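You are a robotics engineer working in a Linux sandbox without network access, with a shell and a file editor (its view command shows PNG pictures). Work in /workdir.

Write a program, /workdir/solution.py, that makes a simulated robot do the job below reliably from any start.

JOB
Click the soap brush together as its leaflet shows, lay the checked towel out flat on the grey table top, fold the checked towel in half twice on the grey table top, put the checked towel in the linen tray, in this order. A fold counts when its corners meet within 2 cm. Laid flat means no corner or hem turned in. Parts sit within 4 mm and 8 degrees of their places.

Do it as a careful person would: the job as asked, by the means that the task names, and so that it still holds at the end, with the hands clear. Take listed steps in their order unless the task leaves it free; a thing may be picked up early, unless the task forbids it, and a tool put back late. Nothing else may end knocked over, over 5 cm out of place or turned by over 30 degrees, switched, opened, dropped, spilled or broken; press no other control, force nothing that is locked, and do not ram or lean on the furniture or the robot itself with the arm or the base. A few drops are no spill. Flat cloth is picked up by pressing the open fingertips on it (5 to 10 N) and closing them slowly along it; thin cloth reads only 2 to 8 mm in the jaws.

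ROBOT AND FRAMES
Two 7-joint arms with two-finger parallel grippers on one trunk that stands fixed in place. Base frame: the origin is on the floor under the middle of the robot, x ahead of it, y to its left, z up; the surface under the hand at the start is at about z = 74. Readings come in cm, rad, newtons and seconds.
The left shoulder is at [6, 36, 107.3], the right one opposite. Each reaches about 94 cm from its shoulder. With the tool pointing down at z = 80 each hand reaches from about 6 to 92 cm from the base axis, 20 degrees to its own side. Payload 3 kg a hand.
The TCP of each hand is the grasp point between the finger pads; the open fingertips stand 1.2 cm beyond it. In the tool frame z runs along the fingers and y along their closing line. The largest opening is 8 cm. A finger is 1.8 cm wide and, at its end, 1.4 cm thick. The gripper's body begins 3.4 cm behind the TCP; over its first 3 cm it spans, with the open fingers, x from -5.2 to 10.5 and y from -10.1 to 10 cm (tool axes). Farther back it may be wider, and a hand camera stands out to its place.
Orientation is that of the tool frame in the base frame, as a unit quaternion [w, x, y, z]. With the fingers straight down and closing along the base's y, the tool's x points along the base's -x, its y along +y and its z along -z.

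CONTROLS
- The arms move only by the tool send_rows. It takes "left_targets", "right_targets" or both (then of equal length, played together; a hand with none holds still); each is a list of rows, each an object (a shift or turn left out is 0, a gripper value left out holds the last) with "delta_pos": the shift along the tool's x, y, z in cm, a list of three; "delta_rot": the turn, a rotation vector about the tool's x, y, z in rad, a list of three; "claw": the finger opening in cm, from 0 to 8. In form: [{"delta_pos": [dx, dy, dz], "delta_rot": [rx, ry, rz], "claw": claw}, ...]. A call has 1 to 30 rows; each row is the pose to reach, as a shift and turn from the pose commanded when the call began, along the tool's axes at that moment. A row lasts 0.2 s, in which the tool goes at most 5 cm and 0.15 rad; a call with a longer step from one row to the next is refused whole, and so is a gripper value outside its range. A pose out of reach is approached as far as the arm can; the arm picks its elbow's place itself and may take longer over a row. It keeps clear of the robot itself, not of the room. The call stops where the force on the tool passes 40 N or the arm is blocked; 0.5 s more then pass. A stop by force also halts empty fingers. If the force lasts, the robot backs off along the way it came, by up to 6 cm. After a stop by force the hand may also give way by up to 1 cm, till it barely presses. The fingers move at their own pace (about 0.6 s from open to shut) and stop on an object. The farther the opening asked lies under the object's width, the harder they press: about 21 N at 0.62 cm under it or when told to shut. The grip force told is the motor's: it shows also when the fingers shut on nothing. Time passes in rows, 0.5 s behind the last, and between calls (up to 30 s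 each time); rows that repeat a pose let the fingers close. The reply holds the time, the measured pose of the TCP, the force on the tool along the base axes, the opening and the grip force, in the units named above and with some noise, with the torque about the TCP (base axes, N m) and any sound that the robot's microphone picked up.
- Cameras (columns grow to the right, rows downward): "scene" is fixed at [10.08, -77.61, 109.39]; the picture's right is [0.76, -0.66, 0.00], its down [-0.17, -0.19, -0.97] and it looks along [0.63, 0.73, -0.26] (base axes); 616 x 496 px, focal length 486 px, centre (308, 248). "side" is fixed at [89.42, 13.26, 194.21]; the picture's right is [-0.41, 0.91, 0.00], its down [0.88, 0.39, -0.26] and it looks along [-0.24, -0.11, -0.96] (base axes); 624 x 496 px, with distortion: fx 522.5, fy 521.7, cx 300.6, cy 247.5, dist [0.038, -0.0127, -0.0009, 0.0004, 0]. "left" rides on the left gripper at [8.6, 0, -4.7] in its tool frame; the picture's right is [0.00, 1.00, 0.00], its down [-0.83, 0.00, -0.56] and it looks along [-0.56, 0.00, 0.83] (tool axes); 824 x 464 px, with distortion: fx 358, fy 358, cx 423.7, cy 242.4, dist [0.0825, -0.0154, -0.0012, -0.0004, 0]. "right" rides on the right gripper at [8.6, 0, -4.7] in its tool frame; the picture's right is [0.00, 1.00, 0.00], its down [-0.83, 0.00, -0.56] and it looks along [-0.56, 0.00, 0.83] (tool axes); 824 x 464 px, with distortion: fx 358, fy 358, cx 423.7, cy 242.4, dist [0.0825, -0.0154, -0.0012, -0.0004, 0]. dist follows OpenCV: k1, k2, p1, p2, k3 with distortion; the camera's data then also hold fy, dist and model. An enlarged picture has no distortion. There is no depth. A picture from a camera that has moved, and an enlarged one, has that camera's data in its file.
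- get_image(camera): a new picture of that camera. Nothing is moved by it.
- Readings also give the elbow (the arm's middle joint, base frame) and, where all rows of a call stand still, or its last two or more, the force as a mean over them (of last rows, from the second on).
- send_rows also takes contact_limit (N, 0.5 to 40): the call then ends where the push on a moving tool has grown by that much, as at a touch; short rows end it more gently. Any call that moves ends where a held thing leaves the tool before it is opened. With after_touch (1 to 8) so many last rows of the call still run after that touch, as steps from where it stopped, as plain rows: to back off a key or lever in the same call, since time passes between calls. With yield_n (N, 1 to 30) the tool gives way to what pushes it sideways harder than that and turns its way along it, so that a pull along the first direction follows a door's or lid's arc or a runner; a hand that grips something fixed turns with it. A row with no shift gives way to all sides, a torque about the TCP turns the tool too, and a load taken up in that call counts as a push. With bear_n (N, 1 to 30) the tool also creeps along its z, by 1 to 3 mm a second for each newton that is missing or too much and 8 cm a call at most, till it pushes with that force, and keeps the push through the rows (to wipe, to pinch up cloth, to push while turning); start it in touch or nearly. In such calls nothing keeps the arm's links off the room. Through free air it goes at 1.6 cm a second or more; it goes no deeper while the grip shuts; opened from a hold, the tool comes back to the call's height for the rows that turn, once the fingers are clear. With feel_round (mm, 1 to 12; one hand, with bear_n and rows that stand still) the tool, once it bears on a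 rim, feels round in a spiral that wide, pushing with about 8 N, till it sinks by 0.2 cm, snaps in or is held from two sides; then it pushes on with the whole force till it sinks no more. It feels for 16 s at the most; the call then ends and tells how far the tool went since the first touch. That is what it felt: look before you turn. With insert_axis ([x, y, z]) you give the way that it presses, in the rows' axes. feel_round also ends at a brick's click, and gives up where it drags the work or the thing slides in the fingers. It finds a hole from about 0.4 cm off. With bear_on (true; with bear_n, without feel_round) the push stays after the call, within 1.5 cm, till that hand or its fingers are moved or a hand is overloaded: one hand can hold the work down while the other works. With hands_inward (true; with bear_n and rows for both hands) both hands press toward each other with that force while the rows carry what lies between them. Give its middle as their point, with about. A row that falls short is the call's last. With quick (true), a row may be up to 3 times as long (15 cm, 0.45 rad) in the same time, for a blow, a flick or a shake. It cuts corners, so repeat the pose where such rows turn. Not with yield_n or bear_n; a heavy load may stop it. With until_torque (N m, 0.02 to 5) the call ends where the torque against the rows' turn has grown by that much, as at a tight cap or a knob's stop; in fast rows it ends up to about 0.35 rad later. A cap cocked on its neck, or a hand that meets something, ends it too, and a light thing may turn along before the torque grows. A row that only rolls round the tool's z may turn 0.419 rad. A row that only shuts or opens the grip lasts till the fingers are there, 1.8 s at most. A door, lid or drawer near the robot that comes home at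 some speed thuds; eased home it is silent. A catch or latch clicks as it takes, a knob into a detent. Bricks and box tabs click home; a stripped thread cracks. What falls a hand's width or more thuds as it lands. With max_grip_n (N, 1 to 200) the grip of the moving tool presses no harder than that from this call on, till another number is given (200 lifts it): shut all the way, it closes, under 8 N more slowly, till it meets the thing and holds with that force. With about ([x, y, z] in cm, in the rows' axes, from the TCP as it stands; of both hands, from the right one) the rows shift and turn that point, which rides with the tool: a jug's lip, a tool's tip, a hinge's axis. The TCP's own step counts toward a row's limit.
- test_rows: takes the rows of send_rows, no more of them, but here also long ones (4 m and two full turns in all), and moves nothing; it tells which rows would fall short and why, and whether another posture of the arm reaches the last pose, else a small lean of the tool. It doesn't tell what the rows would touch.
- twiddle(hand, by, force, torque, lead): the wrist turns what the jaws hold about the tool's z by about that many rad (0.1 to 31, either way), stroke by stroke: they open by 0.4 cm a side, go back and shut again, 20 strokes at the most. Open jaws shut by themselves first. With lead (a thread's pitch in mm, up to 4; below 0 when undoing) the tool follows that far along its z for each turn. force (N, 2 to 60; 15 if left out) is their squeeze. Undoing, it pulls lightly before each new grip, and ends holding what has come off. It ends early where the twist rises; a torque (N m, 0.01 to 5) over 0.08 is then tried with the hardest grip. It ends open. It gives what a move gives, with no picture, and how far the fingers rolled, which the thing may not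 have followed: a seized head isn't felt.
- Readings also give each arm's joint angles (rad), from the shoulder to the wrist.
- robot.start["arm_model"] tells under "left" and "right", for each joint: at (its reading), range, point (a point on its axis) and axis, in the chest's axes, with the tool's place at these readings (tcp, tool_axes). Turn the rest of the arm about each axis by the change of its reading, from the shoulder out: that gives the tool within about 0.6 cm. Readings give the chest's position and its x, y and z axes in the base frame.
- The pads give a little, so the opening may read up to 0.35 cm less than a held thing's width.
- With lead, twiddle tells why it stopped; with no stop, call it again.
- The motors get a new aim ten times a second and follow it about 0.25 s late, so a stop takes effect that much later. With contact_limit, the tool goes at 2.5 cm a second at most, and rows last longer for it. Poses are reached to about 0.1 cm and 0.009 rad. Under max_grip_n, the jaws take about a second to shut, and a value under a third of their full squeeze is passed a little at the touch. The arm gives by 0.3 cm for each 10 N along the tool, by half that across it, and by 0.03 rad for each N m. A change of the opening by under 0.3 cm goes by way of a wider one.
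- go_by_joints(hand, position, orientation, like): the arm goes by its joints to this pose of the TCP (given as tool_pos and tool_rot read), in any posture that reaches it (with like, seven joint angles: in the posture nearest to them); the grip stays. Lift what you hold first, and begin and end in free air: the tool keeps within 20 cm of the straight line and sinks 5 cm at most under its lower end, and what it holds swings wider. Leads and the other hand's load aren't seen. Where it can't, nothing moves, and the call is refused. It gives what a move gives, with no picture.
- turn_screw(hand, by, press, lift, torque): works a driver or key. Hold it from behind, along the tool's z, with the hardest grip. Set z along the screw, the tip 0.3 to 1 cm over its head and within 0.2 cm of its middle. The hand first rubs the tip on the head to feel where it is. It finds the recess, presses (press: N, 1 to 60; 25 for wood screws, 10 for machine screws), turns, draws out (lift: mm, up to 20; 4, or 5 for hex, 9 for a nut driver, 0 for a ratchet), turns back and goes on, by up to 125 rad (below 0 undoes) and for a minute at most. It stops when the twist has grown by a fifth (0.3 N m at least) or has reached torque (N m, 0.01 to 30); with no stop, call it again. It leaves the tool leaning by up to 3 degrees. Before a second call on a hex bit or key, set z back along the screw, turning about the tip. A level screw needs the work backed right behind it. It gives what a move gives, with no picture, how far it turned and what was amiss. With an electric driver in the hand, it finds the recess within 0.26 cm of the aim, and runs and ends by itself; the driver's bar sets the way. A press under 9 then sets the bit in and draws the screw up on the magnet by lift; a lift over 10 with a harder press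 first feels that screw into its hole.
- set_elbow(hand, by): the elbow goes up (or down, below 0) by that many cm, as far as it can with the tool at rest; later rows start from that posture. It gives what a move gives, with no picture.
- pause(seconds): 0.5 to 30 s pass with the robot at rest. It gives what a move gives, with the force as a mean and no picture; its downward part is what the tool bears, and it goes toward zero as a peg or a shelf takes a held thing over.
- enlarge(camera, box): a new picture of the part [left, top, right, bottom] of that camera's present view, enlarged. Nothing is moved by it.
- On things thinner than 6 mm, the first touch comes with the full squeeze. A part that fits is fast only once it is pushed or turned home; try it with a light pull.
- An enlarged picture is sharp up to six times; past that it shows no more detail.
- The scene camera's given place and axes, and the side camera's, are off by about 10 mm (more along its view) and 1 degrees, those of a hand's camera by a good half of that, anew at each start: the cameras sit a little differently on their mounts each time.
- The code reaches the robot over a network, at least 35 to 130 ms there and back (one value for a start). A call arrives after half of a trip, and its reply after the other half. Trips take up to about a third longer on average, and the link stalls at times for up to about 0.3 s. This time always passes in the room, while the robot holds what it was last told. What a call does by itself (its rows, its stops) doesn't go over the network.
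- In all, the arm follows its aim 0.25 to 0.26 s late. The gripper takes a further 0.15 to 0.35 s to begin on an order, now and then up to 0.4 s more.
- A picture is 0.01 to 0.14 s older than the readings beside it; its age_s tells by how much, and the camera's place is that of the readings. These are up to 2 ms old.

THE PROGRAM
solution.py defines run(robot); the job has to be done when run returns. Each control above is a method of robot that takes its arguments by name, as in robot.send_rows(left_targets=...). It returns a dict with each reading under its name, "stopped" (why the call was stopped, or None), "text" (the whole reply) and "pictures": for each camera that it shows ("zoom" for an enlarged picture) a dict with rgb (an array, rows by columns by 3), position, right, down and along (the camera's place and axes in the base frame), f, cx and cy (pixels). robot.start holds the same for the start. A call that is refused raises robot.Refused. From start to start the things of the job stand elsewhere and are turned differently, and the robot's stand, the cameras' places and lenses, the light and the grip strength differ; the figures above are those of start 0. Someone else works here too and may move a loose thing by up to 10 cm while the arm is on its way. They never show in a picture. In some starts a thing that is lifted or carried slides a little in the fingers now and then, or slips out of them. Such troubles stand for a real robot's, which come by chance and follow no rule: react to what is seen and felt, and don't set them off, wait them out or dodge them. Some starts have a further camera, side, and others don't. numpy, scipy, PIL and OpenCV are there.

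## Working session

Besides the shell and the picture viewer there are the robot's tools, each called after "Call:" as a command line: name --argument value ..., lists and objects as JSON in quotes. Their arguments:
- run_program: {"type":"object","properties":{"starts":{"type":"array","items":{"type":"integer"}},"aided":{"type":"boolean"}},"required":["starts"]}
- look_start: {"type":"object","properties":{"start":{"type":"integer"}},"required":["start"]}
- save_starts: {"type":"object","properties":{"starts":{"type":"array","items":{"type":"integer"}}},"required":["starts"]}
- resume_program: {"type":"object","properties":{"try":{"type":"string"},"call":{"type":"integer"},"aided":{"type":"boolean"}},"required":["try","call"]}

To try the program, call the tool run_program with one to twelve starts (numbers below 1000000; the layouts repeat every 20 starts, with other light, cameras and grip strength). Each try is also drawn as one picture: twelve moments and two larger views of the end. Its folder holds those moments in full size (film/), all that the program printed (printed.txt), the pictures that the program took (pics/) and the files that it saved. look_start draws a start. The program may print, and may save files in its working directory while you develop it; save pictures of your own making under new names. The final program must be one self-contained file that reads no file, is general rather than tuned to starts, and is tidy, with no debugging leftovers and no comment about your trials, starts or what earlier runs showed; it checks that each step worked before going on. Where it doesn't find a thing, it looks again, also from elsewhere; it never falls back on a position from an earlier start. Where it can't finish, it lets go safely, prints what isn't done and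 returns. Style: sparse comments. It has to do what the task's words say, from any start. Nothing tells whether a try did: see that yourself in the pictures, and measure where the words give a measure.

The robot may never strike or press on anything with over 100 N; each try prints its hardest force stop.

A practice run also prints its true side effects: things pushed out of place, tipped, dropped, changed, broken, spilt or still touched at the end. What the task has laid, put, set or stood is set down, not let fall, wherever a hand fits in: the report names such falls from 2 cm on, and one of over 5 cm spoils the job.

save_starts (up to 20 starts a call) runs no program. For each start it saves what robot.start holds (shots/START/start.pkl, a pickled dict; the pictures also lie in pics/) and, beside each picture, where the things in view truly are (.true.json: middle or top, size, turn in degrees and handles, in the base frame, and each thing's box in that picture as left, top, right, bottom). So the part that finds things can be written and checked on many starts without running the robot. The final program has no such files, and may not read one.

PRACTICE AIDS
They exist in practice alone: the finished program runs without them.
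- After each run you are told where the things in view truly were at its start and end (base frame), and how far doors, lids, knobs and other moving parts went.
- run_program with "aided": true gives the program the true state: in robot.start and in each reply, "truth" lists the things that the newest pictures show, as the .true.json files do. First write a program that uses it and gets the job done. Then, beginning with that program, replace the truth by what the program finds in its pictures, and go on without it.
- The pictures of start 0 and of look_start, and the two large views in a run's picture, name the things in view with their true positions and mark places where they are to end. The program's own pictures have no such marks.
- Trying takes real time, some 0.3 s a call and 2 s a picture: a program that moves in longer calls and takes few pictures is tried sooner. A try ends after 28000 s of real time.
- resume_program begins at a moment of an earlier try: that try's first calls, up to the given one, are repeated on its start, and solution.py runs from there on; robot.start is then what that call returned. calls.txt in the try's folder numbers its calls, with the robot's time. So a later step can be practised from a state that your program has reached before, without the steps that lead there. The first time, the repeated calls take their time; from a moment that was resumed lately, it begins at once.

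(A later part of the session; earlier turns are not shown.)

```bash
cd /workdir && sed -n 1,420p src/g_towel.py
```

```text
class Towel:
    """Lays the towel out, folds it and puts it in the tray."""

    def __init__(self, arms, eyes, site):
        self.arms, self.eyes, self.site = arms, eyes, site
        self.twist = {}
        self.relays = self.strokes = self.misses = 0
        self.choose_room()

    def choose_room(self):
        """Finds where the flat towel has most room, not far from the tray and the table's front edge."""
        site = self.site
        share = np.linspace(-0.5, 0.5, 13)
        rim = np.vstack([lattice((-0.5, 0.5), share, (0,)), lattice(share, (-0.5, 0.5), (0,))]) * [SHORT, LONG, 0]
        places = lattice(site.front + SHORT / 2 + np.arange(1, 2.6, 0.5),
                         site.tray[0][1] + TRAY_HALF[1] + LONG / 2 + np.arange(0, 8, 0.5), (TABLE,))
        best = -math.inf
        for angle in np.linspace(-0.08, 0.08, 9):
            points = places[:, None] + rim @ turn([0, 0, angle]).T
            margins = np.minimum(site.gaps(points), points[..., 0] - site.front)
            elbow_room = site.gaps(points + 6 * UP, but=("tray",))
            score = -(np.exp(-margins) + np.exp(-elbow_room / 3)).sum(1) - 0.2 * places[:, :2].sum(1) - 100 * angle ** 2
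            if score.max() > best:
                best, self.room, self.angle = score.max(), places[score.argmax(), :2], angle

    def spot(self, ahead, left):
        """A place given from the middle of the room chosen for the towel."""
        return self.room + frame(self.angle) @ [ahead, left]

    def see(self, hand, middle, half, z=0.15):
        z += TABLE
        view = self.eyes.look(hand, at(middle, z) + lattice((-half[0], half[0]), (-half[1], half[1]), (0,)))
        plan = Plan(self.site.screen(view), middle, half, z)
        plan.seen &= self.site.on_table(plan.xy)
        return Cloth(plan)

    def lookout(self, hand, middle, distance=46):
        return self.eyes.pose_for(hand, at(middle, TABLE), distance)

    def aside(self, hand):
        return np.array([58, SIDE[hand] * max(46, SIDE[hand] * self.room[1] + 46), TABLE + 38]), down()

    def stand_over(self, middle):
        """Brings the empty right hand to look down on a place, and the left one out of its way."""
        arms, poses = self.arms, {"left": self.aside("left"), "right": self.lookout("right", middle, 48)}
        arms.move(self.rise([h for h in HANDS if arms.pos(h)[2] < TABLE + 14], 12), poses)
        for hand in HANDS:
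            arms.unwind(hand, *poses[hand])
        arms.grip(["right"], 8)

    def find(self, expected):
        """Looks down on the towel with empty hands, first where it is expected."""
        for middle in (expected, self.room, self.site.tray[0], self.spot(0, 22), self.spot(-8, -15)):
            for _ in range(2):
                self.stand_over(middle)
                cloth = self.see("right", middle, (23, 32), self.floor(middle) + 0.2)
                if cloth.area < 60 or dist(cloth.middle, middle) < (5 if cloth.area > 600 else 12):
                    break
                middle = cloth.middle
            if cloth.area > 60:
                return cloth
        raise Failed("the towel shows nowhere on the table")

    def floor(self, place, margin=5.0):
        """The height of the tray's floor where a place lies well inside the tray, else zero."""
        middle, angle = self.site.tray
        return TRAY_FLOOR * (np.abs((place - middle) @ frame(angle)) < TRAY_HALF - margin).all()

    def rise(self, hands, by):
        return {h: self.arms.leaned(h, self.arms.pos(h) + by * UP, self.arms.rot(h), 0.8) for h in hands}

    def holding(self, hand, place, height, inward, but=()):
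        """The pose in which a hand holds its pinch so that the cloth leaves it at the given bearing."""
        for extra in np.arange(0, 20, 0.5):
            point = at(place, TABLE + height + extra)
            rotation = self.arms.leaned(hand, point + TIP * UP, down(inward + self.twist[hand]), 1.2)[1]
            position = point - TIP * rotation[:, 2]
            if self.site.room_for(position, rotation, 4, but) > 0.5:
                break
        return position, rotation

    def carry(self, *legs, **options):
        stopped = self.arms.move(*legs, **options)
        if any(self.arms.width(h) < EMPTY for h in self.twist) or (stopped and "contact_limit" not in options):
            raise Lost(stopped or "the towel slipped out")
        return stopped

    def stance(self, hand, place, inward, along, opening, swing=0.0):
        """The best pose for a pinch that closes along or across the inward bearing, and its yaw from that."""
        options, floor = [], self.floor(place)
        for twist in (-math.pi / 2, math.pi / 2) if along else (0, math.pi):
            wrist = [abs(self.arms.wrist(hand, place, inward + twist + s)) for s in (0, swing)]
            for pitch in np.arange(-0.8, 0.81, 0.05) if wrist[0] < WRIST_PLAY else ():
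                rotation = down(inward + twist, pitch)
                position = at(place, TABLE + floor + 0.9 * abs(math.sin(pitch))) - TIP * rotation[:, 2]
                if self.arms.slack(hand, position + 2 * UP, rotation) > 0.8:
                    room = self.site.room_for(position, rotation, opening, ("tray",) if floor else ())
                    if room > 0.3:
                        cost = 3 * abs(pitch) + 0.05 * sum(w ** 3 for w in wrist) + max(0, 1.2 - room)
                        options.append((cost, position, rotation, twist))
        return min(options, key=lambda o: o[0])[1:] + (opening,) if options else None

    def corner_stance(self, hand, corner, later, misses=0):
        """A pinch at a corner, the smallest in reach that has not missed yet; later is the cloth's bearing to come."""
        inward = bearing(corner.inward)
        stances = (self.stance(hand, corner.place + depth * corner.inward, inward, along, opening, later - inward)
                   for along, depth, opening in NIPS[misses % len(NIPS):] + NIPS)
        return next(filter(None, stances), None)

    def touch(self, stances, press, clear=1.6):
        """Sets the open fingertips on the cloth and presses."""
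        arms = self.arms
        if not all(stances.values()) or dist(*(stances[h][0] if h in stances else arms.pos(h) for h in HANDS)) < 24:
            raise Lost("no room for the hand")
        self.carry({h: arms.leaned(h, s[0] + 12 * UP, s[1], 0.8) for h, s in stances.items()},
                   {h: arms.leaned(h, s[0] + clear * UP, s[1], 0.3) for h, s in stances.items()},
                   claw={h: s[3] for h, s in stances.items()})
        arms.move({h: (s[0] + 0.5 * UP, s[1]) for h, s in stances.items()}, contact_limit=3.5)
        if any(dist(arms.pos(h), s[0]) > max(2.2, clear / 2) for h, s in stances.items()):
            raise Lost("the hand did not get down to the towel")
        arms.grip(stances, None, None, None, bear_n=press)

    def slide(self, steps, press):
        """Moves the pressing fingertips; each hand's steps are (shift from where it stands, opening)."""
        arms = self.arms
        if arms.send({h: [(arms.pos(h) + at(shift, 0), arms.rot(h), opening) for shift, opening in own]
                      for h, own in steps.items()}, bear_n=press, max_grip_n=15):
            arms.send({h: [(*arms.pose(h), own[-1][1])] for h, own in steps.items()}, max_grip_n=15)

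    def take_hold(self, stances, thickness):
        arms = self.arms
        arms.move(self.rise(stances, 0.8), claw=dict.fromkeys(stances, 0), hold=2, max_grip_n=16)
        DEBUG_PRINT("pinched", *(f"{h[0]} {arms.width(h)}" for h in stances))
        if not all(thickness[0] < arms.width(h) < thickness[1] for h in stances):
            self.release(stances)
            raise Missed("the pinch did not take the cloth as it should")
        self.twist.update({h: s[2] for h, s in stances.items()})

    def pinch(self, stances, clear=1.6, ease=0.0):
        """Shuts the fingertips on the cloth; they may first ease toward the other hand."""
        self.touch(stances, 6, clear)
        toward = {h: unit((self.arms.pos(OTHER[h]) - self.arms.pos(h))[:2]) * ease for h in stances}
        shares = [(0.5, 1), (1, 1)] * (ease > 0) + [(1, 1), (1, 0), (1, 0)]
        self.slide({h: [(k * toward[h], w * s[3]) for k, w in shares] for h, s in stances.items()}, 6)
        self.take_hold(stances, ANY_PLIES)

    def release(self, hands, opening=4.0):
        self.arms.grip(hands, opening)
        for hand in hands:
            self.twist.pop(hand, None)

    def let_go(self):
        """Sets down whatever is still held, within the towel's room."""
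        arms = self.arms
        held = [h for h in self.twist if arms.width(h) > EMPTY and arms.pos(h)[2] > TABLE + 5]
        if held:
            high = max(arms.pos(h)[2] for h in held) - TABLE
            free = [h for h in HANDS if h not in held]
            over, low = ({h: self.holding(h, self.spot(-2, SIDE[h] * (13 if len(held) == 2 else 6)), z,
                                          -SIDE[h] * math.pi / 2) for h in held} for z in (max(high, 20), 3))
            arms.move(self.rise(free, 10), {h: self.aside(h) for h in free}, over, low)
        self.release(HANDS, 5.0)

    def hang_length(self, hand):
        """How far the towel hangs below a hand, seen from the side by the other."""
        view = self.site.screen(self.eyes.look(OTHER[hand]))
        top = self.arms.pos(hand) + TIP * self.arms.rot(hand)[:, 2]
        across = unit(np.cross(top - view.eye, UP))
        drop, aside = np.mgrid[15:60:0.15, -15:15:0.15]
        uv = view.pixels(top - drop[..., None] * UP + aside[..., None] * across).astype(np.float32)
        seen = cv2.remap(view.clear, uv, None, cv2.INTER_NEAREST) > 0
        _, green, warm = tones(cv2.remap(view.rgb, uv, None, cv2.INTER_LINEAR))
        stripes = opened(seen & (green - np.percentile(green[seen], 25) > 0.05)
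                         & (warm - np.median(warm[seen]) < 0.2), 1)
        pieces = blobs(closed(stripes, 12), 800)
        return drop[pieces[0]].max() + 1.0 if pieces else 25.0

    def peek(self, hand, middle, half):
        """Looks down on a place with one hand while the other holds on."""
        self.carry(self.rise([hand], 10 * (self.arms.pos(hand)[2] < TABLE + 14)),
                   {hand: self.lookout(hand, middle + [0, 6 * SIDE[hand]], 41)})
        return self.see(hand, middle, half)

    def take_corner(self, hand, window, cost, later, ease=0.0, cloth=None):
        """Pinches the corner of least cost in a window (middle, half size), while the other hand holds on."""
        for misses in range(3):
            corner = min((cloth if cloth and not misses else self.peek(hand, *window)).corners(), key=cost, default=None)
            DEBUG_PRINT("corner", corner and (corner.place - self.room).round(), corner and corner.flaw)
            if corner is None:
                break
            with contextlib.suppress(Missed):
                return self.pinch({hand: self.corner_stance(hand, corner, later, misses)}, ease=ease)
        raise Lost("no corner could be taken")

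    def trail(self, hand):
        """Lets the towel hang, draws its lowest corner out on the table and takes that with the other hand."""
        side, other = SIDE[hand], OTHER[hand]
        start, inward = self.spot(-2, -15 * side), -side * math.pi / 2
        watch = self.arms.leaned(other, at((max(54, start[0] - 6), start[1] - 36 * side), TABLE + 30), down(1.45 * side, 0.75))
        self.carry(self.rise(HANDS, 15), {hand: self.holding(hand, start, 58, inward), other: watch}, claw={other: 8}, hold=2)
        length = self.hang_length(hand)
        DEBUG_PRINT("hang", hand[0], length)
        path = [(0, length + 1), (9, length - 4), (24, length - 16), (38, max(length - 27, 4))]
        legs = [{hand: self.holding(hand, self.spot(-2, side * (run - 15)), height, inward)} for run, height in path]
        self.carry(*legs, speed=18)
        self.take_corner(other, (self.spot(-2, -6 * side), (17, 22)), lambda c: side * c.place[1] + 4 * c.flaw, -inward)
        return length

    def span(self):
        return dist(*(self.arms.pos(h) + TIP * self.arms.rot(h)[:, 2] for h in HANDS))

    def stretch(self, most):
        """Draws the hands apart until the cloth between them is taut; returns their distance."""
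        arms = self.arms
        step = unit(arms.pos("left") - arms.pos("right")) * (most - self.span()) / 2
        self.carry({h: arms.leaned(h, arms.pos(h) + SIDE[h] * step, arms.rot(h), 0.5) for h in HANDS}, contact_limit=2.0)
        DEBUG_PRINT("span", self.span())
        return self.span()

    def both(self, ahead, span, height, slant=0.0, left=0.0):
        """Poses for both hands abreast; the slant turns their pinches toward cloth that lies ahead."""
        return {h: self.holding(h, self.spot(ahead, left + SIDE[h] * span / 2), height,
                                self.angle - SIDE[h] * (math.pi / 2 - slant)) for h in HANDS}

    def open_diagonal(self, span):
        """With opposite corners in hand, draws the other two out on the table and takes the upper flap's long hem."""
        def near(ahead, left, care):
            return lambda c: dist(c.place, self.spot(ahead, left)) + care * c.flaw

        self.carry(*(self.both(ahead, span, height) for ahead, height in ((15, 33), (13, 28), (7, 24))), speed=10)
        self.carry(self.both(-13, span, 5), speed=16)
        self.release(["right"])
        window = self.room, (20, 35)
        cloth = self.peek("right", *window)
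        DEBUG_PRINT("weave", round(math.degrees(cloth.weave(self.spot(-1.5, 0)) - self.angle)))
        if cloth.weave(self.spot(-1.5, 0)) - self.angle < 0.73:
            self.take_corner("right", window, near(10, -11, 6), 0.75 * math.pi, 1.6, cloth)
        else:
            self.take_corner("right", window, near(-13, -35, 1), 0.75 * math.pi, 1.6, cloth)
            self.release(["left"])
            self.take_corner("left", window, near(10, 11, 6), -0.75 * math.pi, 1.6)

    def lay(self, way):
        """Lifts the towel by a long hem and lays it out, moving back (-1) or ahead over the table's edge (1)."""
        slant, span = -way * math.pi / 4, np.clip(self.span() - 2, 26, 39)
        self.carry(self.rise(HANDS, 8), self.both(-way * 4, span, 40, slant), self.both(-way * 13, span, 40, slant))
        span = self.stretch(LONG + 1) - 0.8
        if span > LONG - 1:
            raise Lost("these are not neighbouring corners")
        brink = self.site.front - self.room[0] - 4.5
        path = ([(brink, 38), (brink, 22), (-10, 12), (4, 5), (11, 3.5), (14.2, 1.5)] if way > 0 else
                [(19, 34), (16, 29), (10, 25), (0, 15), (-10, 6), (-14.2, 1.5)])
        self.carry(*(self.both(ahead, span, height, slant) for ahead, height in path), speed=16)
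        self.release(HANDS, 5.0)
        self.strokes = 0

    def smooth(self, sheet):
        """Strokes the ends of the shorter long hem outward with the fingertips."""
        way = 1 if sheet.lengths[1] < sheet.lengths[0] else -1
        stances, strokes = {}, {}
        for hand, corner, width in zip(HANDS, sheet.corners[[1, 2] if way > 0 else [0, 3]], sheet.widths):
            axes = np.array([-SIDE[hand] * sheet.left, -way * sheet.ahead])
            inward = axes.sum(0)
            stances[hand] = next(filter(None, (self.stance(hand, corner + depth * inward, bearing(inward), False, 3.5)
                                               for depth in (4.2, 5.5, 7))), None)
            strokes[hand] = -np.clip([(LONG - sheet.lengths.min()) / 2, 0.6 * (SHORT - width)], 0.3, [2.2, 1.4]) @ axes
        self.strokes += 1
        self.touch(stances, 4)
        self.slide({h: [(k * strokes[h], 5.0) for k in (0.2, 0.4, 0.6, 0.8, 1, 1)] for h in HANDS}, 4)

    def unravel(self, cloth):
        """From any heap, works its way to two neighbouring corners and lays the towel out."""
        options = ((h, self.corner_stance(h, c, -SIDE[h] * math.pi / 2, self.misses))
                   for c in sorted(cloth.corners(), key=lambda c: c.flaw)[self.misses // 2:] for h in HANDS[::-1])
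        hand, stance = next((o for o in options if o[1]), ("right", self.stance("right", cloth.middle, 0, False, 6.0)))
        self.arms.go(OTHER[hand], self.aside(OTHER[hand]))
        self.pinch({hand: stance}, clear=4)
        for attempt in range(4):
            if self.trail(hand) > 52 - 2 * attempt or attempt == 3:
                break
            self.carry({hand: self.holding(hand, self.spot(-2, 20 * SIDE[hand]), 4, -SIDE[hand] * math.pi / 2),
                        OTHER[hand]: self.holding(OTHER[hand], self.spot(-2, -12 * SIDE[hand]), 6, SIDE[hand] * math.pi / 2)})
            self.release([hand])
            hand = OTHER[hand]
        self.carry(self.rise([OTHER[hand]], 8), self.both(9, 33, 38))
        span = self.stretch(57) - 1.0
        if span > LONG - 2:
            self.open_diagonal(span)
        self.lay(1)

    def spread(self, cloth):
        """Lays the towel out anew, by the ends of a long hem if one lies open."""
        options = []
        for pair in itertools.permutations(cloth.corners(), 2):
            hem = pair[0].place - pair[1].place
            inside = (cloth.outline - pair[0].place) @ left_of(unit(hem))
            if 42.5 < np.linalg.norm(hem) < LONG + 2 and hem[1] > 33 and min(inside.max(), -inside.min()) < 4:
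                stances = {h: self.corner_stance(h, c, bearing(c.inward), self.misses) for h, c in zip(HANDS, pair)}
                way = 1 if inside.mean() > 0 else -1
                if all(stances.values()):
                    options.append((sum(c.flaw for c in pair) + 0.3 * (LONG - np.linalg.norm(hem)) + 0.1 * way, stances, way))
        flaw, stances, way = min(options, key=lambda o: o[0], default=(math.inf, None, 0))
        DEBUG_PRINT("hems", [(round(o[0], 1), o[2]) for o in options])
        self.relays = self.relays + 1 if flaw < 3 and self.relays < 5 and cloth.area > 0.6 * LONG * SHORT else 0
        if self.relays:
            self.pinch(stances, ease=1.6)
            # Every second time the towel is turned over, so that a corner that curls under curls up instead.
            self.lay(way if self.relays % 2 else 1)
        else:
            self.unravel(cloth)

    def fold_lengthwise(self, sheet):
        """Lifts the towel by the middle of its short hems, so that it hangs double, and lays it down."""
        a, b, c, d = sheet.corners
        places = {"left": (a + b) / 2 - 2.2 * sheet.left, "right": (c + d) / 2 + 2.2 * sheet.left}
        self.pinch({h: self.stance(h, p - 0.45 * sheet.ahead, bearing(-SIDE[h] * sheet.left), False, 5.0)
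                    for h, p in places.items()})
        span = self.span()
        path = [(-2, 17), (-14, 17), (-12, 14.5), (-6, 12), (2, 5), (5, 1.5)]
        self.carry(self.rise(HANDS, 12), *(self.both(ahead, span, height) for ahead, height in path), speed=15)
        self.release(HANDS)

    def fold_across(self, strip):
        """Lifts the doubled towel by its middle and draws it back on over the table's edge, crease first."""
        hand, inward = "right", bearing(strip.left)
        stances = {hand: self.stance(hand, strip.middle - 0.5 * strip.ahead, inward, True, 6.2, math.pi - inward)}
        self.touch(stances, 10, 2.2)
        for opening in (6.2, 7.6, 5.6, 7.0, 8.0):
            self.slide({hand: [((0, 0), w) for w in (opening, 0, 0)]}, 10)
            DEBUG_PRINT("shut", self.arms.width(hand))
            if FOUR_PLIES[0] < self.arms.width(hand) < FOUR_PLIES[1]:
                break
        self.take_hold(stances, FOUR_PLIES)
        brink = np.array([self.site.front, self.room[1] - 3])
        self.carry(self.rise([hand], 22), {hand: self.holding(hand, brink - [4, 0], 24, math.pi)}, speed=15, hold=2)
        self.draw(hand, brink, 0.0, [(-4, 13), (6, 7), (18, 4), (24.5, 2)])

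    def draw(self, hand, origin, direction, path):
        """Draws the folded towel along by its crease, through (distance, height) stops, and lets it go."""
        self.carry(*({hand: self.holding(hand, origin + run * heading(direction), height, direction + math.pi, ("tray",))}
                     for run, height in path), speed=12)
        self.release([hand], 5.0)

    def put_in_tray(self, pack):
        """Scoops the crease up against one resting fingertip and draws the towel in over the tray's rim."""
        hand, (middle, angle) = "right", self.site.tray
        back = -pack.left * np.sign(pack.left[0])
        crease, inward = pack.middle - pack.lengths.mean() / 2 * back, bearing(back)
        direction = angle + math.pi * (middle[0] < 61)
        stances = {hand: self.stance(hand, crease + 2.45 * back, inward, True, 5.5, direction + math.pi + 0.4 - inward)}
        self.touch(stances, 8, 3)
        self.slide({hand: [(0.225 * min(k, 8) * back, (5.05 - 0.45 * min(k, 7)) * (k < 9)) for k in range(11)]}, 8)
        self.take_hold(stances, (FOUR_PLIES[0], 1.2))
        lift = [(crease + 7.5 * back, 6, inward), (crease + 16 * back, 18, inward), (crease + 14 * back, 26, inward),
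                (middle - 27 * heading(direction), 26, direction + math.pi)]
        self.carry(*({hand: self.holding(hand, *stop)} for stop in lift), speed=15, hold=3)
        self.draw(hand, middle, direction, [(-27, 24), (-24, 20.5), (-15, 10), (-5, 6), (5, 4.5), (9.7, 2.6)])

    def sight_tray(self):
        middle = self.site.tray[0]
        self.stand_over(middle)
        self.site.tray = find_tray([self.site.screen(self.eyes.look("right"))], middle, (34, 34)) or self.site.tray

    def stow(self):
        """Looks at the towel after every step, and does next what its shape calls for."""
        stage, expected = -1, self.spot(0, -8)
        for _ in range(ROUNDS):
            cloth = self.find(expected)
            sheet = Sheet(cloth.outline)
            stage = next((k for k, shape in enumerate(SHAPES[:stage + 2]) if self.misses < 3 and sheet.fits(*shape)), -1)
            DEBUG_STAGE(stage, sheet, self)
            if stage == 2 and all(self.floor(corner, 0.3) for corner in sheet.corners):
                return
            try:
                if stage >= 0:
                    (self.fold_lengthwise, self.fold_across, self.put_in_tray)[stage](sheet)
                elif self.strokes < 2 and sheet.area > 0.89 * LONG * SHORT and sheet.ragged < 3.2 and sheet.blunt < 2.6:
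                    DEBUG_PRINT("smooth")
                    self.smooth(sheet)
                else:
                    self.spread(cloth)
                self.misses, expected = 0, self.site.tray[0] if stage == 2 else self.room
            except Lost as e:
                DEBUG_PRINT("LOST", e)
                self.let_go()
                self.misses, expected = self.misses + 1, self.room
        raise Failed("the towel does not come to lie as it should")
```

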